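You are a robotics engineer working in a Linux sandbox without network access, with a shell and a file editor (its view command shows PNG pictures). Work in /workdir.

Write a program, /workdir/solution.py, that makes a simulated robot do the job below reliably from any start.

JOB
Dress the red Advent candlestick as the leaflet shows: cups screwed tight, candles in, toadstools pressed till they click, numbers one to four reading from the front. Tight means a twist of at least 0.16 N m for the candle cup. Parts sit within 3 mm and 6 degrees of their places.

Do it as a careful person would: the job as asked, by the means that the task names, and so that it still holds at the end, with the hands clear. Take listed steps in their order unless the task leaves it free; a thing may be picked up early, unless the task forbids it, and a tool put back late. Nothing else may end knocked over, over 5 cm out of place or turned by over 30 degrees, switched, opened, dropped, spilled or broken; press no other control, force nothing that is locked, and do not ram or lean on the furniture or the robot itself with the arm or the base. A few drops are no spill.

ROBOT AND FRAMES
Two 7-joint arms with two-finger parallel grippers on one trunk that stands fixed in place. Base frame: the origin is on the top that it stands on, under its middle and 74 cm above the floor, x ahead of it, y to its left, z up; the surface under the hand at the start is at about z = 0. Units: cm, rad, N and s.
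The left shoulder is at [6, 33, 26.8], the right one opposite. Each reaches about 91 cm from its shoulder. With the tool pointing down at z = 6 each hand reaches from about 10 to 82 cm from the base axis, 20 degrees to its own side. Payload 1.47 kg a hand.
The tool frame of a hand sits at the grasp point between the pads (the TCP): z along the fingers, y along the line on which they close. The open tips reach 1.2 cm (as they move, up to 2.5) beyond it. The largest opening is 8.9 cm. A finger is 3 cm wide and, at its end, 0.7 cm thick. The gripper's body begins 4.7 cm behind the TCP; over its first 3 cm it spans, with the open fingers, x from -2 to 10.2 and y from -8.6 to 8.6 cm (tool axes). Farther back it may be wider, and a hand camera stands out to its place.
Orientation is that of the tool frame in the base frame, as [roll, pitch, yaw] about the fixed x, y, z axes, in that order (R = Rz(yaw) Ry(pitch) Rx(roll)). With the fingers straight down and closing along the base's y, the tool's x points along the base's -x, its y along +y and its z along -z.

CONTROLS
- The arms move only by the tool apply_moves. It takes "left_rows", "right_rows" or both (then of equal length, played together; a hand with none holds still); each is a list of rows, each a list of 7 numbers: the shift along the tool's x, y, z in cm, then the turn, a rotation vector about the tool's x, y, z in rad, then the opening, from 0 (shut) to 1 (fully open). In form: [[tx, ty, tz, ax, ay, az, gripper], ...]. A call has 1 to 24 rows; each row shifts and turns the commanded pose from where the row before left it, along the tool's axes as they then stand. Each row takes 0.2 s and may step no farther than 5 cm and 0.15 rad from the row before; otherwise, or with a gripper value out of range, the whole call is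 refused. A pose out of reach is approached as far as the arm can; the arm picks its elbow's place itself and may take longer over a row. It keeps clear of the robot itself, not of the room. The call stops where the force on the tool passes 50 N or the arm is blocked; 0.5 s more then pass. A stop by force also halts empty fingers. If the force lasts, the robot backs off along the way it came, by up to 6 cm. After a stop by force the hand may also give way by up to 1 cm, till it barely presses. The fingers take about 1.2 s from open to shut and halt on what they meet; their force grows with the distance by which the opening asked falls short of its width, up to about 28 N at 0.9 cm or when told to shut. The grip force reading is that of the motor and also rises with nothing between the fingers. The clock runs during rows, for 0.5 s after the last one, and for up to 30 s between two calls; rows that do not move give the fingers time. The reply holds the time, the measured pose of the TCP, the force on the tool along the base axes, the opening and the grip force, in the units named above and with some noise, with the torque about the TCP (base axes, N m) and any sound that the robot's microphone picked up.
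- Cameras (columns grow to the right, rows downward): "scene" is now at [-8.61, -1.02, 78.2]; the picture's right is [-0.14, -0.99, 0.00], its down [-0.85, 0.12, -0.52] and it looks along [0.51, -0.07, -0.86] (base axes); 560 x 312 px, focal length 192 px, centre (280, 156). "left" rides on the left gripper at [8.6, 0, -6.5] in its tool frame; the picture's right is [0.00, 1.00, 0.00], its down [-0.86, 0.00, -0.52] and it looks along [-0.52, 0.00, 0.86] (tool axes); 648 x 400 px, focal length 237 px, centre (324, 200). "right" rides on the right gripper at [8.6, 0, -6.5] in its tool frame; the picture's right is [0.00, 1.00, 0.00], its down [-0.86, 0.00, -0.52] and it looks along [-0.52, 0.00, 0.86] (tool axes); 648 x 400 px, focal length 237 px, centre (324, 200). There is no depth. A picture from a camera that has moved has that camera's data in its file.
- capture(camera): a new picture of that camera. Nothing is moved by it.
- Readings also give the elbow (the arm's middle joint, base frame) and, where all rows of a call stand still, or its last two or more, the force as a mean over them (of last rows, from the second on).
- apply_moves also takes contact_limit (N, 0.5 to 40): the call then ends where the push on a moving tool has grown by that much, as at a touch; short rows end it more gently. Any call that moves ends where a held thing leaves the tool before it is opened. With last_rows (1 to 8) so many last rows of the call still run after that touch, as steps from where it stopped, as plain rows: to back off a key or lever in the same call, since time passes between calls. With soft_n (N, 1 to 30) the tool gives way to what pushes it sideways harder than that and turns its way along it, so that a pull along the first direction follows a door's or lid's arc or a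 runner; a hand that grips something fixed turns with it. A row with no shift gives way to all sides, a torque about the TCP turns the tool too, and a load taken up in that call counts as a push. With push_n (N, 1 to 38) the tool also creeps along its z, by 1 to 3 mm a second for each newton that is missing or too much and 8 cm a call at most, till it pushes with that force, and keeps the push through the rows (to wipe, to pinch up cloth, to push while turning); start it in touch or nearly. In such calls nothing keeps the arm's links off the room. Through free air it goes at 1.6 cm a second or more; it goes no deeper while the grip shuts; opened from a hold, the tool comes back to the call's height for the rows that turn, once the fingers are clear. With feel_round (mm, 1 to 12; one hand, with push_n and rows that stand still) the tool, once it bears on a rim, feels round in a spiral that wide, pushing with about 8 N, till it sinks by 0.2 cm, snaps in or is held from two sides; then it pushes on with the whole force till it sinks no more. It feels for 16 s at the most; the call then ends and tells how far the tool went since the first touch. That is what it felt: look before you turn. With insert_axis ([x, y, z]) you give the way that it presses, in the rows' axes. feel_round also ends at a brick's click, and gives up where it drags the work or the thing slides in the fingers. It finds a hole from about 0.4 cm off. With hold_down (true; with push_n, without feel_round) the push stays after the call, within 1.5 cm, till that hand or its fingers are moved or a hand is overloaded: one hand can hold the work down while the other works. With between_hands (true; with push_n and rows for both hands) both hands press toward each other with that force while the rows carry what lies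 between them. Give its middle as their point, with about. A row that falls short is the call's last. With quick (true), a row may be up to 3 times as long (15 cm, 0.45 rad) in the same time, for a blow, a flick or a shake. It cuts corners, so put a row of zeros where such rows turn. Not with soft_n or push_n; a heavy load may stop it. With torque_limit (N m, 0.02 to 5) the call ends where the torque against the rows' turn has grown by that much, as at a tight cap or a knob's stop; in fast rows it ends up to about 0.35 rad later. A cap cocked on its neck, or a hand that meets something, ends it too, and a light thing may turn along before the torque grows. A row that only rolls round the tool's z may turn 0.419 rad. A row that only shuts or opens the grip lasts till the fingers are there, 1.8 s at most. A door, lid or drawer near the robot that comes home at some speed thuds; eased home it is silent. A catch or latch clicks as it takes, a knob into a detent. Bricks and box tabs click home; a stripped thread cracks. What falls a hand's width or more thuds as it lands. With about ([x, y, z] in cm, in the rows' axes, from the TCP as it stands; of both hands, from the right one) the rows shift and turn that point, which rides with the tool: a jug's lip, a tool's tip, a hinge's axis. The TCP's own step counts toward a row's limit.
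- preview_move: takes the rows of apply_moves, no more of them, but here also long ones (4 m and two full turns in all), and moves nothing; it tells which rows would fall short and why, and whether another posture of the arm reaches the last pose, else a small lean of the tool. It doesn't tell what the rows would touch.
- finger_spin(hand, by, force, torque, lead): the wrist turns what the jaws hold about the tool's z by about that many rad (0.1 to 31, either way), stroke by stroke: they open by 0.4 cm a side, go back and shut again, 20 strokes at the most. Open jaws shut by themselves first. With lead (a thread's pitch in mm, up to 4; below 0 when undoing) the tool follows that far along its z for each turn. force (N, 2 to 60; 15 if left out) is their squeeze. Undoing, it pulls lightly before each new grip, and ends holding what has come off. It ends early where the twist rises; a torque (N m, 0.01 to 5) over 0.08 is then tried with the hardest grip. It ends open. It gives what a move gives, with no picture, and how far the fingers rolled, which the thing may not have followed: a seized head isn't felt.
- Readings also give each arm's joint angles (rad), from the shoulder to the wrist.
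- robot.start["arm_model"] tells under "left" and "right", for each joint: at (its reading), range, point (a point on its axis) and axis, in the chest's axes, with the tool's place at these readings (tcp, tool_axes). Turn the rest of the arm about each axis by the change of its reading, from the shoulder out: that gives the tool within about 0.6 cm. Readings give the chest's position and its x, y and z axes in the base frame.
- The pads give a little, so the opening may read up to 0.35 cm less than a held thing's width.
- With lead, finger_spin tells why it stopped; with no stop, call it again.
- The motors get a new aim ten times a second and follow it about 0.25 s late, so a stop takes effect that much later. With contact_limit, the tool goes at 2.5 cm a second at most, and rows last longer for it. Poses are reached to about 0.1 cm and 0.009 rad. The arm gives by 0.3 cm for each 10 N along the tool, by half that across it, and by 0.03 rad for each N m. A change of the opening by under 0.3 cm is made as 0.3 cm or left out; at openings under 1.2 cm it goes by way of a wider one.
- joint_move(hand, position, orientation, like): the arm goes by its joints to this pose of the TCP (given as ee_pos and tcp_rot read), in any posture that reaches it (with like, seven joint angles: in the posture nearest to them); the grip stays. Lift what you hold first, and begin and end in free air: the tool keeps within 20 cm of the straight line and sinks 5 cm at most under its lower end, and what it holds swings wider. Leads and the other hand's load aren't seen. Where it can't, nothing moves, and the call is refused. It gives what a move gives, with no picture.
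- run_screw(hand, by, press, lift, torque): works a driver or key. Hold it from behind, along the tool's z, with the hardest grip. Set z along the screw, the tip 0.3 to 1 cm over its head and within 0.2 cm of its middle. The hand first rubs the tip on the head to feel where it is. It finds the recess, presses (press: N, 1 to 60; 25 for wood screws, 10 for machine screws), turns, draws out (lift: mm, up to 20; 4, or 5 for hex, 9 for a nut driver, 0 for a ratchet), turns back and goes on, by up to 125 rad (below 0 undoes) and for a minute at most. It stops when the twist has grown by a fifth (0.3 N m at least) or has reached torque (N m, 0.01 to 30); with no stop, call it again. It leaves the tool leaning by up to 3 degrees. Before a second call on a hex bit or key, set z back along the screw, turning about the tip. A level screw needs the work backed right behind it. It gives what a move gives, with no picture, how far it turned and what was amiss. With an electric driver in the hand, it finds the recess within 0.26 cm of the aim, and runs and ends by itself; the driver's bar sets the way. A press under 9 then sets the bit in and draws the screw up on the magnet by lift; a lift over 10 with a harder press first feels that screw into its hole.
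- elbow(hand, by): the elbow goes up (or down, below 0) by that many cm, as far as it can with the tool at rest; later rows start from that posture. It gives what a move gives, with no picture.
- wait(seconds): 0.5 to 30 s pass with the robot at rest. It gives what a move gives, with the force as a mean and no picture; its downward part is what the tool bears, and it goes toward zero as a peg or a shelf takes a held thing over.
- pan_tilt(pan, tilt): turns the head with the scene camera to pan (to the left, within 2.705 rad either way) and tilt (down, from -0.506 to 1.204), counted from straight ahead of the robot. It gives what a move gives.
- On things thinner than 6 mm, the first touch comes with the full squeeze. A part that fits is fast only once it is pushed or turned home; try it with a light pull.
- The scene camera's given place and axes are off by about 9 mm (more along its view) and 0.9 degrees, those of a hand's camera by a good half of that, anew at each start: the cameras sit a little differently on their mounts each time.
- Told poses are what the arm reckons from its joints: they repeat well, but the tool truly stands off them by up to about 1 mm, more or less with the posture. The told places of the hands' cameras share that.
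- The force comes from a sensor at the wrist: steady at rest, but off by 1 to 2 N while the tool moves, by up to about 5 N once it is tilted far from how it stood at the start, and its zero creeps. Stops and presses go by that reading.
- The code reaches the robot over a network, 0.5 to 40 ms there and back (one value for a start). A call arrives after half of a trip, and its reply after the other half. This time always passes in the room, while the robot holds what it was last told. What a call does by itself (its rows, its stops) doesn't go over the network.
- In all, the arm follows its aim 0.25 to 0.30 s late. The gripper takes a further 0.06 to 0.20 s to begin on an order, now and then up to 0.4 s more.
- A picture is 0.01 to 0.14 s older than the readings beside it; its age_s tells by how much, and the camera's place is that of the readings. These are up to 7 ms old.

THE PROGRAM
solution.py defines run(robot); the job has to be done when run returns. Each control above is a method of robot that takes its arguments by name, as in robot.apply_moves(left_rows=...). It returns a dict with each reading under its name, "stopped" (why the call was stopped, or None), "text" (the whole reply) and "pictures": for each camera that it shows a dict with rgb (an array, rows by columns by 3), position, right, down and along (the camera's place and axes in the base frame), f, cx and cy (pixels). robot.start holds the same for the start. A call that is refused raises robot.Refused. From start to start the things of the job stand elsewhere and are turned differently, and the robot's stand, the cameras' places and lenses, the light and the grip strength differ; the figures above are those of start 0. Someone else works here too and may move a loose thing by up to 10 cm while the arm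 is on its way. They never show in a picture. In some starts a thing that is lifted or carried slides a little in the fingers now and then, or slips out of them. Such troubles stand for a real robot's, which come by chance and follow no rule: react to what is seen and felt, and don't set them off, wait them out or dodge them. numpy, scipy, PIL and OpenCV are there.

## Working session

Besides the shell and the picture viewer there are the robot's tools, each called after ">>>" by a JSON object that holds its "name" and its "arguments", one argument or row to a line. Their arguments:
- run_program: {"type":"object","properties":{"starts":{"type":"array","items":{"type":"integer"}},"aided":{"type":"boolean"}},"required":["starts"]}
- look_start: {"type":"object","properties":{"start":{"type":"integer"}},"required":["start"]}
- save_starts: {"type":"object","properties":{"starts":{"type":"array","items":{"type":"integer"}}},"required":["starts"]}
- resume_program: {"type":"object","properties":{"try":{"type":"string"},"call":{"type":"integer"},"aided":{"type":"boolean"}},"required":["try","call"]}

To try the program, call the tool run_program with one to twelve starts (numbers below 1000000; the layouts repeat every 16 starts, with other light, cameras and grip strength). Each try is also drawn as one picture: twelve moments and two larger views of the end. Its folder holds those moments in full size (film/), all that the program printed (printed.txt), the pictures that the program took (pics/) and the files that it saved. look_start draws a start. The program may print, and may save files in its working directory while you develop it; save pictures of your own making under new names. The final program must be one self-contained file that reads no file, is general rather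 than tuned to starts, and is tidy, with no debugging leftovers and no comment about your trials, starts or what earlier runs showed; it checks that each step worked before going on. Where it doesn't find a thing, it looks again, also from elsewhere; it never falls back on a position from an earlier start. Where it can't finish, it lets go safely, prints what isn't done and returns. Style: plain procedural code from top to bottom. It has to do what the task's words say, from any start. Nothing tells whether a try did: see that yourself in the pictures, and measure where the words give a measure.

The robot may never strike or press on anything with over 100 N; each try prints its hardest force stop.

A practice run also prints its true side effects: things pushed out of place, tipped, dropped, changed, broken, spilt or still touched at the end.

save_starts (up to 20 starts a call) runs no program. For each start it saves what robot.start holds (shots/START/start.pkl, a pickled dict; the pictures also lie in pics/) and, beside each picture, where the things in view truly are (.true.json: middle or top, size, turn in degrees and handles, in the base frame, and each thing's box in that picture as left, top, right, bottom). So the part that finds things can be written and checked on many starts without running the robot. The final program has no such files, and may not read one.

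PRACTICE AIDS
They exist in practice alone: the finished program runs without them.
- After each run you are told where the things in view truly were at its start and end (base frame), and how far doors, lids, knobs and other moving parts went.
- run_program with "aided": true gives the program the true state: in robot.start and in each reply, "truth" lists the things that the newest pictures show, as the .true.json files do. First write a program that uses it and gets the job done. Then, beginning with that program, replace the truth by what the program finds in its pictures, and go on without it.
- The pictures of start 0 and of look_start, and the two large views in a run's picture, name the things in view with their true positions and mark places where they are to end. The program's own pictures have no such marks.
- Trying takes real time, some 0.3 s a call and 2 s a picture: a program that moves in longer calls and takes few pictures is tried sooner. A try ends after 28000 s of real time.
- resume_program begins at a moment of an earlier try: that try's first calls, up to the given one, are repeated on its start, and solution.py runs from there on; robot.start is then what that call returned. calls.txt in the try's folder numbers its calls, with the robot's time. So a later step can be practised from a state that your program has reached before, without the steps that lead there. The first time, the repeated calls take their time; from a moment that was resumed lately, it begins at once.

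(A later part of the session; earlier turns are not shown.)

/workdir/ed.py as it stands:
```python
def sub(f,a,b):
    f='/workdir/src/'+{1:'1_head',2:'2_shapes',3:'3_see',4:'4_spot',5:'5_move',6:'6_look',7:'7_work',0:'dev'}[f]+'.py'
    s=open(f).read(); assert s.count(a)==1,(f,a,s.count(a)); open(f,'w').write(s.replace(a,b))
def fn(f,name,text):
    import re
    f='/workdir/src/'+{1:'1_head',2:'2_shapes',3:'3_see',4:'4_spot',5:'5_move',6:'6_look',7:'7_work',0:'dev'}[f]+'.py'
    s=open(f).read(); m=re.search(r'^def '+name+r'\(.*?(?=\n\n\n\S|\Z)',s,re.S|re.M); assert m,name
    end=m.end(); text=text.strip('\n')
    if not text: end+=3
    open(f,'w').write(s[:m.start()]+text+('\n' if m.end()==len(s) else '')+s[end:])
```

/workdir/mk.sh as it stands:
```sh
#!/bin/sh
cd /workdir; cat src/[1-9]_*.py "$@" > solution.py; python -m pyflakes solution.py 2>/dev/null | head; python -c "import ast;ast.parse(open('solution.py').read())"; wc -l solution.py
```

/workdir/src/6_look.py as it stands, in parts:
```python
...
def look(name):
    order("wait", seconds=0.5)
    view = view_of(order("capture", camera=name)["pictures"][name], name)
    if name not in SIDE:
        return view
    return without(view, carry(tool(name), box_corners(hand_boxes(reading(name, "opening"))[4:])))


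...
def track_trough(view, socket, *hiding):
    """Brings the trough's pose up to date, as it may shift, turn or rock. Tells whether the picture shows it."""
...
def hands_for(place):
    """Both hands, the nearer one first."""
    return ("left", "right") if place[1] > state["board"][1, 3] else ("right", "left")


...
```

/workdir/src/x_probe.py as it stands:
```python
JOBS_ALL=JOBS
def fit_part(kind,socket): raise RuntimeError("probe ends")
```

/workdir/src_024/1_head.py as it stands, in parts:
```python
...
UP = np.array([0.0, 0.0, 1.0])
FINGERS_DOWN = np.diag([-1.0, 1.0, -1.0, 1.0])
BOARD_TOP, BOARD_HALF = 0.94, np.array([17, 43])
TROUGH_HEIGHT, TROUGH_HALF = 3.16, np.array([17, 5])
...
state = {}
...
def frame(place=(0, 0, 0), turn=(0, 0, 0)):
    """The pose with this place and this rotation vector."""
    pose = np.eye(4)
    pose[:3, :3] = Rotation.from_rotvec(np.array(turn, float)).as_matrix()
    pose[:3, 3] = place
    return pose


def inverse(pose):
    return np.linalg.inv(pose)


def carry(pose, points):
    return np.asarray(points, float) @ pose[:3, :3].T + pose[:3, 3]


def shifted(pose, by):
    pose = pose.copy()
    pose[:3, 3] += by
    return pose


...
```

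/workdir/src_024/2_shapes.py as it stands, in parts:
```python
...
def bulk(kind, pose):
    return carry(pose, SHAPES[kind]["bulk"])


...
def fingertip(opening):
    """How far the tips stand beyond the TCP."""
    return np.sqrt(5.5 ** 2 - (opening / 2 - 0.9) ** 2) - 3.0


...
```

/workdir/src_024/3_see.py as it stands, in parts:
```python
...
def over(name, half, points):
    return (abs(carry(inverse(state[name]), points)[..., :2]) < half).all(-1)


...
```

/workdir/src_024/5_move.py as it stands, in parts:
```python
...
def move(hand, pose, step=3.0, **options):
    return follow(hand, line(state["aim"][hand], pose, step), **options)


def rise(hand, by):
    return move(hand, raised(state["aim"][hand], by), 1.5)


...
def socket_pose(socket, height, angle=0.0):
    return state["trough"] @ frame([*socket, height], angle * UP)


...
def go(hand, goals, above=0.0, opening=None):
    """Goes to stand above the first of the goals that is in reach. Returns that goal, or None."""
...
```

>>> {"name": "run_program", "arguments": {
  "starts": [5,37,2,3],
  "aided": true
}}

```text
start 5: the program ran to its end; ended at 173 s after 116 calls; force stops 0; side effects: none; picture: runs/025_start5/film.png
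truly, at the start (base frame, cm): candle trough middle [18.8, 5.3, 3.1], turned 77.0 degrees; advent candle middle [39.8, 28.9, 6.9], turned -93.0 degrees; advent candle middle [40.2, 37.4, 6.9], turned -93.0 degrees; advent candle middle [47.3, 28.5, 6.9], turned -93.0 degrees; advent candle middle [47.7, 37.0, 6.9], turned -93.0 degrees; number one sign middle [29.0, -30.2, 4.2], turned -93.0 degrees; number two sign middle [21.9, -21.3, 4.2], turned -93.0 degrees; number three sign middle [21.5, -29.8, 4.2], turned -93.0 degrees; number four sign middle [29.4, -21.7, 4.2], turned -93.0 degrees; candle cup middle [24.3, 29.6, 2.8], turned -93.0 degrees; candle cup middle [31.5, 27.4, 2.8], turned 117.0 degrees; candle cup middle [33.4, 36.8, 2.8], turned 105.0 degrees; wooden toadstool middle [38.0, -19.1, 3.6], turned -93.0 degrees; wooden toadstool middle [37.7, -26.1, 3.6], turned -93.0 degrees; wooden toadstool middle [37.4, -33.1, 3.6], turned -93.0 degrees; black craft board middle [35.6, 3.5, 1.6], turned -93.0 degrees
truly, at the end (base frame, cm): candle trough middle [18.8, 5.3, 3.1], turned 77.0 degrees; advent candle middle [39.8, 28.9, 6.9], turned -93.0 degrees; advent candle middle [40.2, 37.4, 6.9], turned -93.0 degrees; advent candle middle [47.3, 28.5, 6.9], turned -93.0 degrees; advent candle middle [47.7, 37.0, 6.9], turned -93.0 degrees; number one sign middle [29.0, -30.2, 4.2], turned -93.0 degrees; number two sign middle [21.9, -21.3, 4.2], turned -93.0 degrees; number three sign middle [21.5, -29.8, 4.2], turned -93.0 degrees; number four sign middle [29.4, -21.7, 4.2], turned -93.0 degrees; candle cup middle [24.3, 29.6, 2.8], turned -93.0 degrees; candle cup middle [24.7, 38.1, 2.8], turned -93.0 degrees; candle cup middle [31.5, 27.4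, 2.8], turned 117.0 degrees; candle cup middle [33.4, 36.8, 2.8], turned 105.0 degrees; wooden toadstool middle [38.0, -19.1, 3.6], turned -93.0 degrees; wooden toadstool middle [37.7, -26.1, 3.6], turned -93.0 degrees; wooden toadstool middle [37.4, -33.1, 3.6], turned -93.0 degrees
Stopped: probe ends
Not done: cup, cup, cup, cup, toadstool, toadstool, toadstool, number one, number two, number three, number four, candle, candle, candle, candle

start 37: the program ran to its end; ended at 174 s after 116 calls; force stops 0; side effects: none; picture: runs/025_start37/film.png
truly, at the start (base frame, cm): candle trough middle [18.8, 5.3, 3.1], turned 77.0 degrees; advent candle middle [39.8, 28.9, 6.9], turned -93.0 degrees; advent candle middle [40.2, 37.4, 6.9], turned -93.0 degrees; advent candle middle [47.3, 28.5, 6.9], turned -93.0 degrees; advent candle middle [47.7, 37.0, 6.9], turned -93.0 degrees; number one sign middle [29.0, -30.2, 4.2], turned -93.0 degrees; number two sign middle [21.9, -21.3, 4.2], turned -93.0 degrees; number three sign middle [21.5, -29.8, 4.2], turned -93.0 degrees; number four sign middle [29.4, -21.7, 4.2], turned -93.0 degrees; candle cup middle [24.3, 29.6, 2.8], turned -93.0 degrees; candle cup middle [24.7, 38.1, 2.8], turned -93.0 degrees; candle cup middle [31.5, 27.4, 2.8], turned 117.0 degrees; candle cup middle [33.4, 36.8, 2.8], turned 105.0 degrees; wooden toadstool middle [38.0, -19.1, 3.6], turned -93.0 degrees; wooden toadstool middle [37.7, -26.1, 3.6], turned -93.0 degrees; wooden toadstool middle [37.4, -33.1, 3.6], turned -93.0 degrees
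truly, at the end (base frame, cm): candle trough middle [18.8, 5.3, 3.1], turned 77.0 degrees; advent candle middle [39.8, 28.9, 6.9], turned -93.0 degrees; advent candle middle [40.2, 37.4, 6.9], turned -93.0 degrees; advent candle middle [47.3, 28.5, 6.9], turned -93.0 degrees; advent candle middle [47.7, 37.0, 6.9], turned -93.0 degrees; number one sign middle [29.0, -30.2, 4.2], turned -93.0 degrees; number two sign middle [21.9, -21.3, 4.2], turned -93.0 degrees; number three sign middle [21.5, -29.8, 4.2], turned -93.0 degrees; number four sign middle [29.4, -21.7, 4.2], turned -93.0 degrees; candle cup middle [24.3, 29.6, 2.8], turned -93.0 degrees; candle cup middle [24.7, 38.1, 2.8], turned -93.0 degrees; candle cup middle [31.5, 27.4, 2.8], turned 117.0 degrees; candle cup middle [33.4, 36.8, 2.8], turned 105.0 degrees; wooden toadstool middle [38.0, -19.1, 3.6], turned -93.0 degrees; wooden toadstool middle [37.7, -26.1, 3.6], turned -93.0 degrees; wooden toadstool middle [37.4, -33.1, 3.6], turned -93.0 degrees
Stopped: probe ends
Not done: cup, cup, cup, cup, toadstool, toadstool, toadstool, number one, number two, number three, number four, candle, candle, candle, candle

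start 2: the program ran to its end; ended at 166 s after 115 calls; force stops 0; side effects: none; picture: runs/025_start2/film.png
truly, at the start (base frame, cm): candle trough middle [19.9, 0.2, 3.1], turned -101.0 degrees; advent candle middle [39.2, 30.0, 6.9], turned -90.0 degrees; advent candle middle [39.2, 38.5, 6.9], turned -90.0 degrees; advent candle middle [46.7, 30.0, 6.9], turned -90.0 degrees; advent candle middle [46.7, 38.5, 6.9], turned -90.0 degrees; number one sign middle [31.4, -29.5, 4.2], turned -90.0 degrees; number two sign middle [23.9, -21.0, 4.2], turned -90.0 degrees; number three sign middle [23.9, -29.5, 4.2], turned -90.0 degrees; number four sign middle [31.4, -21.0, 4.2], turned -90.0 degrees; candle cup middle [23.7, 30.0, 2.8], turned -90.0 degrees; candle cup middle [23.7, 38.5, 2.8], turned -90.0 degrees; candle cup middle [31.2, 30.0, 2.8], turned -90.0 degrees; candle cup middle [30.5, 36.9, 2.8], turned -95.0 degrees; wooden toadstool middle [39.9, -18.0, 3.6], turned -90.0 degrees; wooden toadstool middle [39.9, -25.0, 3.6], turned -90.0 degrees; wooden toadstool middle [39.9, -32.0, 3.6], turned -90.0 degrees
truly, at the end (base frame, cm): candle trough middle [19.9, 0.2, 3.1], turned -101.0 degrees; advent candle middle [39.2, 30.0, 6.9], turned -90.0 degrees; advent candle middle [39.2, 38.5, 6.9], turned -90.0 degrees; advent candle middle [46.7, 30.0, 6.9], turned -90.0 degrees; advent candle middle [46.7, 38.5, 6.9], turned -90.0 degrees; number one sign middle [31.4, -29.5, 4.2], turned -90.0 degrees; number two sign middle [23.9, -21.0, 4.2], turned -90.0 degrees; number three sign middle [23.9, -29.5, 4.2], turned -90.0 degrees; number four sign middle [31.4, -21.0, 4.2], turned -90.0 degrees; candle cup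 middle [23.7, 30.0, 2.8], turned -90.0 degrees; candle cup middle [23.7, 38.5, 2.8], turned -90.0 degrees; candle cup middle [31.2, 30.0, 2.8], turned -90.0 degrees; candle cup middle [30.5, 36.9, 2.8], turned -95.0 degrees; wooden toadstool middle [39.9, -18.0, 3.6], turned -90.0 degrees; wooden toadstool middle [39.9, -25.0, 3.6], turned -90.0 degrees; wooden toadstool middle [39.9, -32.0, 3.6], turned -90.0 degrees
Stopped: probe ends
Not done: cup, cup, cup, cup, toadstool, toadstool, toadstool, number one, number two, number three, number four, candle, candle, candle, candle

start 3: the program ran to its end; ended at 111 s after 79 calls; force stops 0; side effects: none; picture: runs/025_start3/film.png
truly, at the start (base frame, cm): candle trough middle [20.7, -7.2, 3.1], turned -75.0 degrees; advent candle middle [39.9, 20.7, 6.9], turned -92.0 degrees; advent candle middle [40.1, 29.2, 6.9], turned -92.0 degrees; advent candle middle [47.4, 20.5, 6.9], turned -92.0 degrees; advent candle middle [47.6, 29.0, 6.9], turned -92.0 degrees; number one sign middle [30.0, -38.5, 4.2], turned -92.0 degrees; number two sign middle [22.8, -29.8, 4.2], turned -92.0 degrees; number three sign middle [22.5, -38.2, 4.2], turned -92.0 degrees; number four sign middle [30.3, -30.0, 4.2], turned -92.0 degrees; candle cup middle [24.4, 21.2, 2.8], turned -92.0 degrees; candle cup middle [25.9, 31.2, 2.8], turned 0.0 degrees; candle cup middle [31.3, 19.2, 2.8], turned 148.0 degrees; candle cup middle [32.1, 29.5, 2.8], turned -92.0 degrees; wooden toadstool middle [38.8, -27.3, 3.6], turned -92.0 degrees; wooden toadstool middle [38.6, -34.3, 3.6], turned -92.0 degrees; wooden toadstool middle [38.4, -41.3, 3.6], turned -92.0 degrees
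truly, at the end (base frame, cm): candle trough middle [20.7, -7.2, 3.1], turned -75.0 degrees; advent candle middle [39.9, 20.7, 6.9], turned -92.0 degrees; advent candle middle [40.1, 29.2, 6.9], turned -92.0 degrees; advent candle middle [47.4, 20.5, 6.9], turned -92.0 degrees; advent candle middle [47.6, 29.0, 6.9], turned -92.0 degrees; number one sign middle [30.0, -38.5, 4.2], turned -92.0 degrees; number two sign middle [22.8, -29.8, 4.2], turned -92.0 degrees; number three sign middle [22.5, -38.2, 4.2], turned -92.0 degrees; number four sign middle [30.3, -30.0, 4.2], turned -92.0 degrees; candle cup middle [24.4, 21.2, 2.8], turned -92.0 degrees; candle cup middle [25.9, 31.2, 2.8], turned 0.0 degrees; candle cup middle [31.3, 19.2, 2.8], turned 148.0 degrees; candle cup middle [32.1, 29.5, 2.8], turned -92.0 degrees; wooden toadstool middle [38.8, -27.3, 3.6], turned -92.0 degrees; wooden toadstool middle [38.6, -34.3, 3.6], turned -92.0 degrees; wooden toadstool middle [38.4, -41.3, 3.6], turned -92.0 degrees
Stopped: probe ends
Not done: cup, cup, cup, cup, toadstool, toadstool, toadstool, number one, number two, number three, number four, candle, candle, candle, candle
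```

```bash
cd /workdir && for s in 5 37 2 3; do echo == $s; sed -n '/steady_trough/,$p' runs/025_start$s/log.txt | cut -c1-220; done
```

```text
== 5
[97 #77] steady_trough -1.8181458058328275 [18.82  5.42  4.12] [35.62  4.02  0.94]
[125 #87]        apply_ l {'contact_limit': 3} [21.31  5.24  6.52] F [ 0.4 -0.4  0.9] [121.6   0.1   0.4] op 0.0 q7 0.164 stopped in row 24 (left hand): CONTACT
[126 #88]        apply_ l {'push_n': 8} [21.31  5.24  6.51] F [-1.6  3.4  9.4] [121.7   0.1   0.3] op 0.0 q7 0.164 
[130 #89]        apply_ l {'push_n': 8} [24.83  5.08  6.5 ] F [-3.9  0.2  7.3] [121.6   0.1   0.2] op 0.0 q7 0.047 
[134 #93]    track_trough -> True shot 18 [21.23  5.22  4.11] [76.65  0.14  0.1 ]
[143 #97]        apply_ l {'contact_limit': 3} [21.25  5.25  6.53] F [0.2 0.1 0.4] [121.6   0.2  -0.3] op 0.0 q7 0.18 stopped in row 24 (left hand): CONTACT
[144 #98]        apply_ l {'push_n': 8} [21.25  5.23  6.51] F [-1.3  3.8  9.3] [121.6   0.2  -0.3] op 0.0 q7 0.178 
[147 #99]        apply_ l {'push_n': 8} [24.83  5.02  6.49] F [-4.   1.   7.5] [121.6   0.4   0.1] op 0.0 q7 0.044 
[152 #103]    track_trough -> True shot 19 [21.25  5.22  4.11] [76.64  0.15  0.12]
[160 #107]        apply_ l {'contact_limit': 3} [21.27  5.19  6.53] F [ 0.2 -0.3  0.8] [121.6   0.2  -0.2] op 0.0 q7 0.157 stopped in row 24 (left hand): CONTACT
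[161 #108]        apply_ l {'push_n': 8} [21.28  5.19  6.52] F [-1.4  3.6  9.1] [121.6   0.1  -0.2] op 0.0 q7 0.155 
[164 #109]        apply_ l {'push_n': 8} [24.74  5.09  6.52] F [-4.5  0.9  8.1] [121.9   0.3   0.1] op 0.0 q7 0.038 
[170 #113]    track_trough -> True shot 20 [21.23  5.22  4.12] [76.67  0.14  0.13]
[170 #113]    steady_trough -> -1.9052194736575032 [18.73  5.35  4.12] [([18.8, 5.3, 3.1], 0, 77.0)]
[173 #116] END []
== 37
[95 #76] steady_trough -1.8542728179219026 [18.72  5.33  4.02] [35.52  3.23  0.94]
[121 #83]        apply_ l {'contact_limit': 3} [21.22  5.19  6.52] F [ 0.2  0.1 -0.5] [121.6  -0.4   0. ] op 0.0 q7 0.18 stopped in row 24 (left hand): CONTACT
[122 #84]        apply_ l {'push_n': 8} [21.24  5.17  6.51] F [-1.1  3.9  8.3] [121.6  -0.1   0. ] op 0.0 q7 0.176 
[126 #85]        apply_ l {'push_n': 8} [24.69  5.09  6.51] F [-4.3  1.3  6.6] [121.7  -0.1   0.1] op 0.0 q7 0.056 
[131 #89]    track_trough -> True shot 18 [21.22  5.25  4.02] [76.72 -0.11  0.39]
[140 #94]        apply_ l {'contact_limit': 3} [21.26  5.21  6.51] F [0. 0. 0.] [121.7   0.1   0. ] op 0.0 q7 0.171 stopped in row 3 (left hand): CONTACT
[141 #95]        apply_ l {'push_n': 8} [21.27  5.19  6.5 ] F [-1.6  3.9  8.8] [121.8   0.1   0. ] op 0.0 q7 0.169 
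[144 #96]        apply_ l {'push_n': 8} [24.75  5.05  6.51] F [-3.7  1.2  6.7] [121.5   0.4   0.4] op 0.0 q7 0.031 
[149 #100]    track_trough -> True shot 19 [21.24  5.25  4.04] [76.74 -0.1   0.35]
[160 #107]        apply_ l {'contact_limit': 3} [21.25  5.3   6.52] F [0.  0.6 0.6] [122.1   0.1   0.2] op 0.0 q7 0.15 stopped in row 24 (left hand): CONTACT
[161 #108]        apply_ l {'push_n': 8} [21.25  5.3   6.52] F [-1.6  4.1  8.7] [122.1   0.1   0.2] op 0.0 q7 0.152 
[165 #109]        apply_ l {'push_n': 8} [24.64  5.04  6.49] F [-1.6  0.2  2.4] [122.2   0.3   0.3] op 0.0 q7 0.037 
[170 #113]    track_trough -> True shot 20 [21.22  5.26  4.05] [76.73 -0.12  0.32]
[170 #113]    steady_trough -> -1.8589114261509394 [18.72  5.39  4.06] [([18.8, 5.3, 3.1], 0, 77.0)]
[174 #116] END []
== 2
[97 #77] steady_trough 0.11704192982999118 [19.91  0.1   4.09] [36.71  5.    0.94]
[118 #83]        apply_ r {'contact_limit': 3} [22.4   0.17  6.5 ] F [0.6 0.2 0.2] [-115.8    0.3   -0.3] op 0.0 q7 0.59 stopped in row 1 (right hand): CONTACT
[119 #84]        apply_ r {'push_n': 8} [22.41  0.2   6.48] F [-0.4 -4.1  9.2] [-115.8    0.3   -0.3] op 0.0 q7 0.592 
[122 #85]        apply_ r {'push_n': 8} [24.24  0.26  6.49] F [-3.7 -1.5  7.3] [-115.7    0.3   -0.4] op 0.0 q7 0.548 
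[126 #89]    track_trough -> True shot 18 [22.42  0.17  4.09] [-100.66    0.03   -0.37]
[137 #95]        apply_ r {'contact_limit': 3} [22.45  0.15  6.51] F [ 0.6 -0.2  1.6] [-115.5    0.3   -0.6] op 0.0 q7 0.567 stopped in row 24 (right hand): CONTACT
[138 #96]        apply_ r {'push_n': 8} [22.45  0.16  6.5 ] F [-0.3 -4.  10. ] [-115.5    0.3   -0.5] op 0.0 q7 0.567 
[140 #97]        apply_ r {'push_n': 8} [24.19  0.17  6.49] F [-3.5 -1.4  7.6] [-115.4    0.2   -0.7] op 0.0 q7 0.524 
[145 #101]    track_trough -> True shot 19 [22.42  0.15  4.05] [-100.68    0.06   -0.46]
[154 #106]        apply_ r {'contact_limit': 3} [22.5   0.14  6.52] F [0.5 0.5 0. ] [-116.     0.2   -0.1] op 0.0 q7 0.564 stopped in row 2 (right hand): CONTACT
[155 #107]        apply_ r {'push_n': 8} [22.51  0.15  6.5 ] F [ 1.5 -2.7  6.8] [-115.6    0.2    0. ] op 0.0 q7 0.559 
[157 #108]        apply_ r {'push_n': 8} [24.19  0.18  6.49] F [-1.7 -0.1  3.5] [-115.5    0.1   -0.2] op 0.0 q7 0.515 
[162 #112]    track_trough -> True shot 20 [22.42  0.14  4.05] [-100.65    0.08   -0.57]
[162 #112]    steady_trough -> 0.1250148731342975 [19.92  0.1   4.07] [([19.9, 0.2, 3.1], 0, -101.0)]
[166 #115] END []
== 3
[96 #76] steady_trough 1.7310106728897914 [20.63 -7.17  4.21] [36.03 -5.07  0.94]
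[96 #76]    steady_trough -> 1.7310106728897914 [20.63 -7.17  4.21] [([20.7, -7.2, 3.1], 0, -75.0)]
[111 #79] END []
```

```bash
cd /workdir && python - <<'E'
exec(open('/workdir/ed.py').read())
fn(7,'footing','''
def footing():
    """How far within the board's near edge the weight of the dressed trough will bear."""
    return BOARD_HALF[0] + carry(inverse(state["board"]) @ state["trough"], [0, 1, 0])[0]
''')
fn(7,'steady_trough','''
def steady_trough():
    """Pushes a trough that would tip over the board's edge a little further on, by the middle of its long side."""
    slant, wanted = state["board"][:3, 0] @ state["trough"][:3, 1], min(2.5, footing() + 3.5)
    others = [point for thing in state["holders"] + state["loose"] for point in bulk(thing["kind"], thing["pose"])]
    for hand in hands_for(state["trough"][:3, 3]):
        way, inward = wanted - footing(), np.sign(slant) * state["trough"][:3, 1]
        in_the_way = over("trough", TROUGH_HALF + 0.5, np.reshape(others, (-1, 3)) - way * inward).any()
        if way < 2 or abs(slant) < 0.7 or in_the_way:
            return
        beside = [socket_pose((0, -7.3 * np.sign(slant)), fingertip(5) - 1.8, angle) for angle in (np.pi / 2, -np.pi / 2)]
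        goal = go(hand, [pose @ FINGERS_DOWN for pose in beside], 4, 5)
        if goal is None:
            continue
        if not move(hand, goal, 0.3, contact_limit=3)["stopped"]:
            move(hand, shifted(goal, (way + 0.8) * inward), 0.2, contact_limit=10)
            move(hand, goal, 0.5)
        rise(hand, 12)
        if not track_trough(look(hand), (0, 0)):
            return
''')
E
./mk.sh src/dev.py src/x_probe.py
```

```text
1431 solution.py
```

>>> {"name": "run_program", "arguments": {
  "starts": [5,37],
  "aided": true
}}

```text
start 5: the program ran to its end; ended at 130 s after 91 calls; force stops 0; side effects: none; picture: runs/026_start5/film.png
truly, at the start (base frame, cm): candle trough middle [18.8, 5.3, 3.1], turned 77.0 degrees; advent candle middle [39.8, 28.9, 6.9], turned -93.0 degrees; advent candle middle [40.2, 37.4, 6.9], turned -93.0 degrees; advent candle middle [47.3, 28.5, 6.9], turned -93.0 degrees; advent candle middle [47.7, 37.0, 6.9], turned -93.0 degrees; number one sign middle [29.0, -30.2, 4.2], turned -93.0 degrees; number two sign middle [21.9, -21.3, 4.2], turned -93.0 degrees; number three sign middle [21.5, -29.8, 4.2], turned -93.0 degrees; number four sign middle [29.4, -21.7, 4.2], turned -93.0 degrees; candle cup middle [24.3, 29.6, 2.8], turned -93.0 degrees; candle cup middle [31.5, 27.4, 2.8], turned 117.0 degrees; candle cup middle [33.4, 36.8, 2.8], turned 105.0 degrees; wooden toadstool middle [38.0, -19.1, 3.6], turned -93.0 degrees; wooden toadstool middle [37.7, -26.1, 3.6], turned -93.0 degrees; wooden toadstool middle [37.4, -33.1, 3.6], turned -93.0 degrees; black craft board middle [35.6, 3.5, 1.6], turned -93.0 degrees
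truly, at the end (base frame, cm): candle trough middle [22.0, 4.7, 3.1], turned 77.0 degrees; advent candle middle [39.8, 28.9, 6.9], turned -93.0 degrees; advent candle middle [40.2, 37.4, 6.9], turned -93.0 degrees; advent candle middle [47.3, 28.5, 6.9], turned -93.0 degrees; advent candle middle [47.7, 37.0, 6.9], turned -93.0 degrees; number one sign middle [29.0, -30.2, 4.2], turned -93.0 degrees; number two sign middle [21.9, -21.3, 4.2], turned -93.0 degrees; number three sign middle [21.5, -29.8, 4.2], turned -93.0 degrees; number four sign middle [29.4, -21.7, 4.2], turned -93.0 degrees; candle cup middle [24.3, 29.6, 2.8], turned -93.0 degrees; candle cup middle [24.7, 38.1, 2.8], turned -93.0 degrees; candle cup middle [31.5, 27.4, 2.8], turned 117.0 degrees; candle cup middle [33.4, 36.8, 2.8], turned 105.0 degrees; wooden toadstool middle [38.1, -19.1, 3.6], turned -93.0 degrees; wooden toadstool middle [37.7, -26.1, 3.6], turned -93.0 degrees; wooden toadstool middle [37.4, -33.1, 3.6], turned -93.0 degrees
Stopped: probe ends
Not done: cup, cup, cup, cup, toadstool, toadstool, toadstool, number one, number two, number three, number four, candle, candle, candle, candle

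start 37: the program ran to its end; ended at 146 s after 101 calls; force stops 0; side effects: none; picture: runs/026_start37/film.png
truly, at the start (base frame, cm): candle trough middle [18.8, 5.3, 3.1], turned 77.0 degrees; advent candle middle [39.8, 28.9, 6.9], turned -93.0 degrees; advent candle middle [40.2, 37.4, 6.9], turned -93.0 degrees; advent candle middle [47.3, 28.5, 6.9], turned -93.0 degrees; advent candle middle [47.7, 37.0, 6.9], turned -93.0 degrees; number one sign middle [29.0, -30.2, 4.2], turned -93.0 degrees; number two sign middle [21.9, -21.3, 4.2], turned -93.0 degrees; number three sign middle [21.5, -29.8, 4.2], turned -93.0 degrees; number four sign middle [29.4, -21.7, 4.2], turned -93.0 degrees; candle cup middle [24.3, 29.6, 2.8], turned -93.0 degrees; candle cup middle [24.7, 38.1, 2.8], turned -93.0 degrees; candle cup middle [31.5, 27.4, 2.8], turned 117.0 degrees; candle cup middle [33.4, 36.8, 2.8], turned 105.0 degrees; wooden toadstool middle [38.0, -19.1, 3.6], turned -93.0 degrees; wooden toadstool middle [37.7, -26.1, 3.6], turned -93.0 degrees; wooden toadstool middle [37.4, -33.1, 3.6], turned -93.0 degrees
truly, at the end (base frame, cm): candle trough middle [20.7, 4.9, 3.1], turned 77.0 degrees; advent candle middle [39.8, 28.9, 6.9], turned -93.0 degrees; advent candle middle [40.2, 37.4, 6.9], turned -93.0 degrees; advent candle middle [47.3, 28.5, 6.9], turned -93.0 degrees; advent candle middle [47.7, 37.0, 6.9], turned -93.0 degrees; number one sign middle [29.0, -30.2, 4.2], turned -93.0 degrees; number two sign middle [21.9, -21.3, 4.2], turned -93.0 degrees; number three sign middle [21.5, -29.8, 4.2], turned -93.0 degrees; number four sign middle [29.4, -21.7, 4.2], turned -93.0 degrees; candle cup middle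 [24.3, 29.6, 2.8], turned -93.0 degrees; candle cup middle [24.7, 38.1, 2.8], turned -93.0 degrees; candle cup middle [31.5, 27.4, 2.8], turned 117.0 degrees; candle cup middle [33.4, 36.8, 2.8], turned 105.0 degrees; wooden toadstool middle [38.0, -19.1, 3.6], turned -93.0 degrees; wooden toadstool middle [37.7, -26.1, 3.6], turned -93.0 degrees; wooden toadstool middle [37.4, -33.1, 3.6], turned -93.0 degrees
Stopped: probe ends
Not done: cup, cup, cup, cup, toadstool, toadstool, toadstool, number one, number two, number three, number four, candle, candle, candle, candle
```

```bash
cd /workdir && for s in 5 37; do echo == $s; sed -n '/steady_trough/,$p' runs/026_start$s/log.txt | cut -c1-260; done
```

```text
== 5
[96 #77] steady_trough -0.834379267129993 [18.83  5.41  4.14] [35.63  4.01  0.94]
[120 #84]        apply_ l {'contact_limit': 10} [15.62  6.21  4.64] F [-5.4  1.4  2.8] [166.6  -0.    0.2] op 5.0 q7 0.897 
[126 #88]    track_trough -> True shot 18 [21.94  4.76  4.1 ] [76.66  0.1   0.11]
[126 #88]    steady_trough -> 2.314791764873698 [21.94  4.76  4.1 ] [([22.0, 4.7, 3.1], 0, 77.0)]
[130 #91] END []
== 37
[95 #76] steady_trough -0.8711940383560943 [18.72  5.33  4.01] [35.52  3.23  0.94]
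[119 #83]        apply_ l {'contact_limit': 10} [13.6   6.57  4.5 ] F [ 0.2  0.  -0.4] [166.8  -0.    0.1] op 4.99 q7 0.942 stopped in row 13 (left hand): CONTACT
[124 #87]    track_trough -> True shot 18 [20.07  5.09  4.  ] [76.78  0.01  0.04]
[137 #94]        apply_ r {'contact_limit': 10} [14.26  6.49  4.6 ] F [ 0.  -0.2  0.1] [166.9  -0.   -0.1] op 4.99 q7 1.679 stopped in row 9 (right hand): CONTACT
[141 #98]    track_trough -> True shot 19 [20.68  4.94  4.04] [77.17 -0.01 -0.03]
[141 #98]    steady_trough -> 1.1054422703744748 [20.68  4.94  4.04] [([20.7, 4.9, 3.1], 0, 77.0)]
[146 #101] END []
```

```bash
cd /workdir && python - <<'E'
exec(open('/workdir/ed.py').read())
sub(7,"0.2, contact_limit=10)","0.2, contact_limit=20)")
sub(7,"""        beside = [socket_pose((0, -7.3 * np.sign(slant)), fingertip(5) - 1.8, angle) for angle in (np.pi / 2, -np.pi / 2)]
        goal = go(hand, [pose @ FINGERS_DOWN for pose in beside], 4, 5)
""","""        beside = socket_pose((0, -7.3 * np.sign(slant)), fingertip(5) - 1.8)
        goal = go(hand, [beside @ frame(turn=angle * UP) @ FINGERS_DOWN for angle in np.radians([90, -90])], 4, 5)
""")
E
./mk.sh src/dev.py; awk 'length>120{print FILENAME":"FNR": "length}' src/[1-7]_*.py
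```

```text
1429 solution.py
```

>>> {"name": "run_program", "arguments": {
  "starts": [37,21,53,101,97,104],
  "aided": true
}}

```text
start 37: the program ran to its end; ended at 1421 s after 730 calls; force stops 0; side effects: none; picture: runs/027_start37/film.png
truly, at the start (base frame, cm): candle trough middle [18.8, 5.3, 3.1], turned 77.0 degrees; advent candle middle [39.8, 28.9, 6.9], turned -93.0 degrees; advent candle middle [40.2, 37.4, 6.9], turned -93.0 degrees; advent candle middle [47.3, 28.5, 6.9], turned -93.0 degrees; advent candle middle [47.7, 37.0, 6.9], turned -93.0 degrees; number one sign middle [29.0, -30.2, 4.2], turned -93.0 degrees; number two sign middle [21.9, -21.3, 4.2], turned -93.0 degrees; number three sign middle [21.5, -29.8, 4.2], turned -93.0 degrees; number four sign middle [29.4, -21.7, 4.2], turned -93.0 degrees; candle cup middle [24.3, 29.6, 2.8], turned -93.0 degrees; candle cup middle [24.7, 38.1, 2.8], turned -93.0 degrees; candle cup middle [31.5, 27.4, 2.8], turned 117.0 degrees; candle cup middle [33.4, 36.8, 2.8], turned 105.0 degrees; wooden toadstool middle [38.0, -19.1, 3.6], turned -93.0 degrees; wooden toadstool middle [37.7, -26.1, 3.6], turned -93.0 degrees; wooden toadstool middle [37.4, -33.1, 3.6], turned -93.0 degrees
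truly, at the end (base frame, cm): candle trough middle [21.5, 4.8, 3.1], turned 76.0 degrees; advent candle middle [39.8, 28.9, 6.9], turned -93.0 degrees; advent candle middle [40.2, 37.4, 6.9], turned -93.0 degrees; advent candle middle [47.3, 28.5, 6.9], turned -93.0 degrees; advent candle middle [47.7, 37.0, 6.9], turned -93.0 degrees; number one sign middle [21.3, -8.2, 6.0], turned 76.0 degrees; number two sign middle [23.2, 0.0, 6.1], turned 76.0 degrees; number three sign middle [41.3, -5.0, 1.2], turned -58.0 degrees; number four sign middle [29.4, -21.7, 4.2], turned -93.0 degrees; candle cup middle [16.4, -7.0, 5.7], turned -148.0 degrees; candle cup middle [20.4, 9.3, 6.0], turned -158.0 degrees; candle cup middle [18.4, 1.2, 5.9], turned 78.0 degrees; candle cup middle [22.3, 17.5, 6.1], turned 23.0 degrees; wooden toadstool middle [20.6, -3.7, 5.4], turned -59.0 degrees; wooden toadstool middle [22.5, 4.5, 5.6], turned -29.0 degrees; wooden toadstool middle [24.5, 12.7, 5.7], turned -18.0 degrees
Stopped: the number three does not go home
Not done: number three, number four, candle, candle, candle, candle

start 21: the program ran to its end; ended at 1350 s after 689 calls; force stops 0; side effects: none; picture: runs/027_start21/film.png
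truly, at the start (base frame, cm): candle trough middle [18.8, 5.3, 3.1], turned 77.0 degrees; advent candle middle [39.8, 28.9, 6.9], turned -93.0 degrees; advent candle middle [40.2, 37.4, 6.9], turned -93.0 degrees; advent candle middle [47.3, 28.5, 6.9], turned -93.0 degrees; advent candle middle [47.7, 37.0, 6.9], turned -93.0 degrees; number one sign middle [29.0, -30.2, 4.2], turned -93.0 degrees; number two sign middle [21.9, -21.3, 4.2], turned -93.0 degrees; number three sign middle [21.5, -29.8, 4.2], turned -93.0 degrees; number four sign middle [29.4, -21.7, 4.2], turned -93.0 degrees; candle cup middle [24.3, 29.6, 2.8], turned -93.0 degrees; candle cup middle [24.7, 38.1, 2.8], turned -93.0 degrees; candle cup middle [31.5, 27.4, 2.8], turned 117.0 degrees; candle cup middle [33.4, 36.8, 2.8], turned 105.0 degrees; wooden toadstool middle [38.0, -19.1, 3.6], turned -93.0 degrees; wooden toadstool middle [37.7, -26.1, 3.6], turned -93.0 degrees; wooden toadstool middle [37.4, -33.1, 3.6], turned -93.0 degrees
truly, at the end (base frame, cm): candle trough middle [21.7, 4.8, 3.1], turned 76.0 degrees; advent candle middle [16.2, -7.0, 11.4], turned -167.0 degrees; advent candle middle [20.2, 9.3, 11.6], turned -150.0 degrees; advent candle middle [18.2, 1.1, 11.5], turned -164.0 degrees; advent candle middle [22.2, 17.5, 11.8], turned -136.0 degrees; number one sign middle [21.4, -8.2, 6.0], turned 76.0 degrees; number two sign middle [23.4, 0.0, 6.1], turned 76.0 degrees; number three sign middle [25.4, 8.2, 6.3], turned 76.0 degrees; number four sign middle [27.3, 16.3, 6.4], turned 76.0 degrees; candle cup middle [18.6, 1.2, 5.9], turned -143.0 degrees; candle cup middle [20.5, 9.3, 6.0], turned -159.0 degrees; candle cup middle [16.6, -7.0, 5.7], turned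 81.0 degrees; candle cup middle [22.5, 17.5, 6.1], turned 98.0 degrees; wooden toadstool middle [20.7, -3.7, 5.4], turned -78.0 degrees; wooden toadstool middle [22.7, 4.5, 5.6], turned -60.0 degrees; wooden toadstool middle [24.7, 12.6, 5.7], turned -18.0 degrees
The candlestick is dressed.

start 53: the program ran to its end; ended at 1390 s after 684 calls; force stops 0; side effects: none; picture: runs/027_start53/film.png
truly, at the start (base frame, cm): candle trough middle [18.8, 5.3, 3.1], turned 77.0 degrees; advent candle middle [39.8, 28.9, 6.9], turned -93.0 degrees; advent candle middle [40.2, 37.4, 6.9], turned -93.0 degrees; advent candle middle [47.3, 28.5, 6.9], turned -93.0 degrees; advent candle middle [47.7, 37.0, 6.9], turned -93.0 degrees; number one sign middle [29.0, -30.2, 4.2], turned -93.0 degrees; number two sign middle [21.9, -21.3, 4.2], turned -93.0 degrees; number three sign middle [21.5, -29.8, 4.2], turned -93.0 degrees; number four sign middle [29.4, -21.7, 4.2], turned -93.0 degrees; candle cup middle [24.3, 29.6, 2.8], turned -93.0 degrees; candle cup middle [24.7, 38.1, 2.8], turned -93.0 degrees; candle cup middle [31.5, 27.4, 2.8], turned 117.0 degrees; candle cup middle [33.4, 36.8, 2.8], turned 105.0 degrees; wooden toadstool middle [38.0, -19.1, 3.6], turned -93.0 degrees; wooden toadstool middle [37.7, -26.1, 3.6], turned -93.0 degrees; wooden toadstool middle [37.4, -33.1, 3.6], turned -93.0 degrees
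truly, at the end (base frame, cm): candle trough middle [21.7, 4.8, 3.1], turned 76.0 degrees; advent candle middle [16.2, -7.0, 11.4], turned -167.0 degrees; advent candle middle [20.2, 9.4, 11.6], turned -152.0 degrees; advent candle middle [18.2, 1.2, 11.5], turned -164.0 degrees; advent candle middle [22.2, 17.5, 11.8], turned -136.0 degrees; number one sign middle [21.4, -8.2, 6.0], turned 76.0 degrees; number two sign middle [23.4, 0.0, 6.1], turned 76.0 degrees; number three sign middle [25.4, 8.2, 6.3], turned 76.0 degrees; number four sign middle [27.4, 16.4, 6.4], turned 76.0 degrees; candle cup middle [16.6, -7.0, 5.7], turned -144.0 degrees; candle cup middle [20.6, 9.4, 6.0], turned -159.0 degrees; candle cup middle [18.6, 1.2, 5.9], turned 81.0 degrees; candle cup middle [22.6, 17.5, 6.1], turned 21.0 degrees; wooden toadstool middle [20.7, -3.6, 5.5], turned -60.0 degrees; wooden toadstool middle [22.7, 4.5, 5.6], turned -59.0 degrees; wooden toadstool middle [24.7, 12.7, 5.7], turned -17.0 degrees
The candlestick is dressed.

start 101: the program ran to its end; ended at 1406 s after 738 calls; force stops 0; side effects: none; picture: runs/027_start101/film.png
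truly, at the start (base frame, cm): candle trough middle [18.8, 5.3, 3.1], turned 77.0 degrees; advent candle middle [39.8, 28.9, 6.9], turned -93.0 degrees; advent candle middle [40.2, 37.4, 6.9], turned -93.0 degrees; advent candle middle [47.3, 28.5, 6.9], turned -93.0 degrees; advent candle middle [47.7, 37.0, 6.9], turned -93.0 degrees; number one sign middle [29.0, -30.2, 4.2], turned -93.0 degrees; number two sign middle [21.9, -21.3, 4.2], turned -93.0 degrees; number three sign middle [21.5, -29.8, 4.2], turned -93.0 degrees; number four sign middle [29.4, -21.7, 4.2], turned -93.0 degrees; candle cup middle [24.3, 29.6, 2.8], turned -93.0 degrees; candle cup middle [24.7, 38.1, 2.8], turned -93.0 degrees; candle cup middle [31.5, 27.4, 2.8], turned 117.0 degrees; candle cup middle [33.4, 36.8, 2.8], turned 105.0 degrees; wooden toadstool middle [38.0, -19.1, 3.6], turned -93.0 degrees; wooden toadstool middle [37.7, -26.1, 3.6], turned -93.0 degrees; wooden toadstool middle [37.4, -33.1, 3.6], turned -93.0 degrees
truly, at the end (base frame, cm): candle trough middle [21.2, 4.9, 3.1], turned 77.0 degrees; advent candle middle [15.7, -6.9, 11.3], turned -167.0 degrees; advent candle middle [19.6, 9.4, 11.6], turned -148.0 degrees; advent candle middle [17.7, 1.3, 11.5], turned -163.0 degrees; advent candle middle [21.6, 17.6, 11.8], turned -137.0 degrees; number one sign middle [21.0, -8.1, 6.0], turned 76.0 degrees; number two sign middle [23.0, 0.1, 6.1], turned 77.0 degrees; number three sign middle [24.9, 8.3, 6.3], turned 77.0 degrees; number four sign middle [26.8, 16.5, 6.4], turned 77.0 degrees; candle cup middle [16.2, -6.9, 5.7], turned -148.0 degrees; candle cup middle [20.1, 9.4, 6.0], turned -157.0 degrees; candle cup middle [18.1, 1.3, 5.9], turned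 81.0 degrees; candle cup middle [22.0, 17.6, 6.1], turned 24.0 degrees; wooden toadstool middle [20.3, -3.6, 5.5], turned -77.0 degrees; wooden toadstool middle [22.2, 4.6, 5.6], turned -29.0 degrees; wooden toadstool middle [24.2, 12.8, 5.7], turned -19.0 degrees
The candlestick is dressed.

start 97: the program ran to its end; ended at 1394 s after 702 calls; force stops 0; side effects: none; picture: runs/027_start97/film.png
truly, at the start (base frame, cm): candle trough middle [33.6, 8.9, 3.1], turned 123.0 degrees; advent candle middle [39.6, 29.9, 6.9], turned -90.0 degrees; advent candle middle [39.5, 38.4, 6.9], turned -90.0 degrees; advent candle middle [47.1, 29.9, 6.9], turned -90.0 degrees; advent candle middle [47.0, 38.4, 6.9], turned -90.0 degrees; number one sign middle [32.0, -29.7, 4.2], turned -90.0 degrees; number two sign middle [24.4, -21.2, 4.2], turned -90.0 degrees; number three sign middle [24.5, -29.7, 4.2], turned -90.0 degrees; number four sign middle [31.9, -21.2, 4.2], turned -90.0 degrees; candle cup middle [24.1, 29.8, 2.8], turned -90.0 degrees; candle cup middle [24.6, 36.5, 2.8], turned -117.0 degrees; candle cup middle [31.6, 29.8, 2.8], turned -90.0 degrees; candle cup middle [31.5, 38.3, 2.8], turned -90.0 degrees; wooden toadstool middle [40.4, -18.1, 3.6], turned -90.0 degrees; wooden toadstool middle [41.1, -23.3, 2.4], turned 148.0 degrees; wooden toadstool middle [40.5, -32.1, 3.6], turned -90.0 degrees
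truly, at the end (base frame, cm): candle trough middle [33.6, 9.2, 3.1], turned 124.0 degrees; advent candle middle [39.6, 29.9, 6.9], turned -90.0 degrees; advent candle middle [39.5, 38.4, 6.9], turned -90.0 degrees; advent candle middle [47.1, 29.9, 6.9], turned -90.0 degrees; advent candle middle [47.0, 38.4, 6.9], turned -90.0 degrees; number one sign middle [43.1, 0.4, 6.0], turned 124.0 degrees; number two sign middle [28.8, -21.0, 2.3], turned 101.0 degrees; number three sign middle [24.5, -29.7, 4.2], turned -90.0 degrees; number four sign middle [31.9, -21.2, 4.2], turned -90.0 degrees; candle cup middle [34.3, 4.6, 6.0], turned -108.0 degrees; candle cup middle [29.6, 11.6, 6.0], turned -167.0 degrees; candle cup middle [39.0, -2.3, 6.0], turned -97.0 degrees; candle cup middle [24.9, 18.6, 6.0], turned -168.0 degrees; wooden toadstool middle [39.3, 2.9, 5.5], turned -16.0 degrees; wooden toadstool middle [29.9, 16.9, 5.5], turned 19.0 degrees; wooden toadstool middle [34.6, 9.9, 5.5], turned 35.0 degrees
Stopped: no number two is to be found
Not done: number two, number three, number four, candle, candle, candle, candle

start 104: the program ran to its end; ended at 1470 s after 755 calls; force stops 0; side effects: none; picture: runs/027_start104/film.png
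truly, at the start (base frame, cm): candle trough middle [25.2, -1.8, 3.1], turned -102.0 degrees; advent candle middle [39.3, 24.2, 6.9], turned -91.0 degrees; advent candle middle [39.4, 32.7, 6.9], turned -91.0 degrees; advent candle middle [46.8, 24.1, 6.9], turned -91.0 degrees; advent candle middle [46.9, 32.6, 6.9], turned -91.0 degrees; number one sign middle [30.6, -35.2, 4.2], turned -91.0 degrees; number two sign middle [23.2, -26.6, 4.2], turned -91.0 degrees; number three sign middle [23.1, -35.1, 4.2], turned -91.0 degrees; number four sign middle [30.7, -26.7, 4.2], turned -91.0 degrees; candle cup middle [23.8, 24.4, 2.8], turned -91.0 degrees; candle cup middle [23.9, 32.9, 2.8], turned -91.0 degrees; candle cup middle [31.3, 24.3, 2.8], turned -91.0 degrees; candle cup middle [32.6, 33.0, 2.8], turned 80.0 degrees; wooden toadstool middle [39.2, -23.8, 3.6], turned -91.0 degrees; wooden toadstool middle [40.7, -29.2, 2.4], turned -26.0 degrees; wooden toadstool middle [40.3, -35.8, 2.1], turned 96.0 degrees
truly, at the end (base frame, cm): candle trough middle [25.2, -1.7, 3.1], turned -102.0 degrees; advent candle middle [29.8, 10.1, 11.7], turned -118.0 degrees; advent candle middle [26.3, -6.2, 11.7], turned -148.0 degrees; advent candle middle [28.0, 1.9, 11.7], turned -133.0 degrees; advent candle middle [24.5, -14.5, 11.7], turned -163.0 degrees; number one sign middle [24.9, 11.2, 6.0], turned -101.0 degrees; number two sign middle [23.2, 3.0, 6.0], turned -102.0 degrees; number three sign middle [21.4, -5.2, 6.0], turned -102.0 degrees; number four sign middle [19.6, -13.4, 6.0], turned -102.0 degrees; candle cup middle [29.8, 10.2, 6.0], turned -96.0 degrees; candle cup middle [26.3, -6.2, 6.0], turned -112.0 degrees; candle cup middle [28.0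, 2.0, 6.0], turned -96.0 degrees; candle cup middle [24.5, -14.5, 6.0], turned -16.0 degrees; wooden toadstool middle [25.8, 6.7, 5.5], turned -72.0 degrees; wooden toadstool middle [24.0, -1.5, 5.4], turned -177.0 degrees; wooden toadstool middle [22.3, -9.7, 5.5], turned 151.0 degrees
The candlestick is dressed.
```

```bash
cd /workdir && for s in 37 21 53 101; do echo == $s; sed -n '/steady_trough/,/fit_part/p' runs/027_start$s/log.txt | cut -c1-200; grep -c "" runs/027_start$s/log.txt; grep -E "(pick|insert|sits|screw_tight|press_home) -> False|put_down|blocked|thud" runs/027_start$s/log.txt | cut -c1-120; done; for s in 97 104; do echo == $s; grep -E "=====|(pick|insert|sits|screw_tight|press_home) -> False|put_down|blocked|thud|approach -> None" runs/027_start$s/log.txt | cut -c1-110; done
```

```text
== 37
[95 #76] steady_trough -0.8709484810206973 [18.74  5.33  4.1 ] [35.54  3.23  0.94]
[123 #83]        apply_ l {'contact_limit': 20} [15.54  6.05  4.6 ] F [-6.4  2.   1.9] [166.6   0.1   0.3] op 4.99 q7 0.895 
[128 #87]    track_trough -> True shot 18 [21.82  4.71  4.05] [76.54 -0.11  0.17]
[128 #87]    steady_trough -> 2.2395786145057457 [21.82  4.71  4.05] [([21.9, 4.7, 3.1], 0, 77.0)]
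[128 #87] fit_part ===== cup (-12.6, 2.0)
237
[132 #91]    pick -> False left op 6.08 angles [165.   0.  -0.] None
[1044 #481]        apply_ l {} [ 22.59 -17.17  18.07] F [ 0.2  0.2 -0.5] [144.5  -0.3   1. ] op 0.0 q7 0.527 heard: thud
[1044 #481]    insert -> False
[1047 #483]    put_down -> None
[1106 #519]    put_down -> None
[1161 #556]    put_down -> None
[1212 #591]    put_down -> None
[1262 #624]    put_down -> None
[1311 #656]    put_down -> None
[1364 #692]    put_down -> None
[1416 #727]    put_down -> None
== 21
[96 #76] steady_trough -0.8437805972557086 [18.76  5.36  4.09] [35.56  3.26  0.94]
[128 #87]    track_trough -> True shot 18 [22.01  4.61  4.16] [76.19 -0.17 -0.28]
[128 #87]    steady_trough -> 2.428826946947556 [22.01  4.61  4.16] [([22.0, 4.7, 3.1], 0, 76.0)]
[128 #87] fit_part ===== cup (-12.6, 2.0)
273
== 53
[96 #76] steady_trough -0.7950631653860896 [18.77  5.34  4.06] [35.57  4.64  0.94]
[123 #83]        apply_ l {'contact_limit': 20} [15.53  6.12  4.5 ] F [-6.6  0.9  1.8] [166.6  -0.   -0.3] op 4.99 q7 0.911 
[128 #87]    track_trough -> True shot 18 [21.9   4.84  3.97] [76.71  0.22 -0.  ]
[128 #87]    steady_trough -> 2.348205720676493 [21.9   4.84  3.97] [([22.0, 4.7, 3.1], 0, 77.0)]
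[128 #87] fit_part ===== cup (-12.6, 2.0)
270
[378 #165]    screw_tight -> False
[565 #217]    screw_tight -> False
[615 #228]    screw_tight -> False
== 101
[93 #76] steady_trough -0.8337161552536472 [18.71  5.35  4.08] [35.51  3.95  0.94]
[121 #83]        apply_ l {'contact_limit': 20} [15.47  6.22  4.58] F [-6.1  0.9  1.9] [166.5   0.2   0.1] op 5.0 q7 0.894 
[126 #87]    track_trough -> True shot 18 [21.71  4.71  4.07] [76.51 -0.12  0.06]
[126 #87]    steady_trough -> 2.1973903541381627 [21.71  4.71  4.07] [([21.8, 4.7, 3.1], 0, 77.0)]
[126 #87] fit_part ===== cup (-12.6, 2.0)
287
[392 #161]    screw_tight -> False
== 97
[99 #84] fit_part ===== cup (-12.6, 2.0)
[258 #123] fit_part ===== cup (-4.2, 2.0)
[405 #162] fit_part ===== cup (4.2, 2.0)
[561 #202] fit_part ===== cup (12.6, 2.0)
[713 #240] fit_part ===== toadstool (-8.4, -1.2)
[769 #284] fit_part ===== toadstool (0.0, -1.2)
[822 #328] fit_part ===== toadstool (8.4, -1.2)
[850 #347]    put_down -> None
[923 #404] fit_part ===== number one (-12.6, -3.0)
[966 #432] fit_part ===== number two (-4.2, -3.0)
[992 #449]        apply_ r {} [ 28.04 -14.01  16.71] F [ 0.  -0.2  0.2] [144.5   0.1  -0.4] op 0.0 q7 1.651 he
[992 #449]    insert -> False
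[996 #451]    put_down -> None
== 104
[97 #76] fit_part ===== cup (-12.6, 2.0)
[263 #113] fit_part ===== cup (-4.2, 2.0)
[426 #156] fit_part ===== cup (4.2, 2.0)
[446 #173]    pick -> False left op 4.23 angles [153.  -0.   0.] None
[621 #232] fit_part ===== cup (12.6, 2.0)
[783 #273] fit_part ===== toadstool (-8.4, -1.2)
[839 #316] fit_part ===== toadstool (0.0, -1.2)
[872 #335]    put_down -> None
[967 #402] fit_part ===== toadstool (8.4, -1.2)
[994 #418]    put_down -> None
[1076 #476] fit_part ===== number one (-12.6, -3.0)
[1124 #510] fit_part ===== number two (-4.2, -3.0)
[1177 #547] fit_part ===== number three (4.2, -3.0)
[1215 #576] fit_part ===== number four (12.6, -3.0)
[1263 #609] fit_part ===== candle (-12.6, 2.0)
[1300 #636] fit_part ===== candle (-4.2, 2.0)
[1333 #659] fit_part ===== candle (4.2, 2.0)
[1374 #688] fit_part ===== candle (12.6, 2.0)
```

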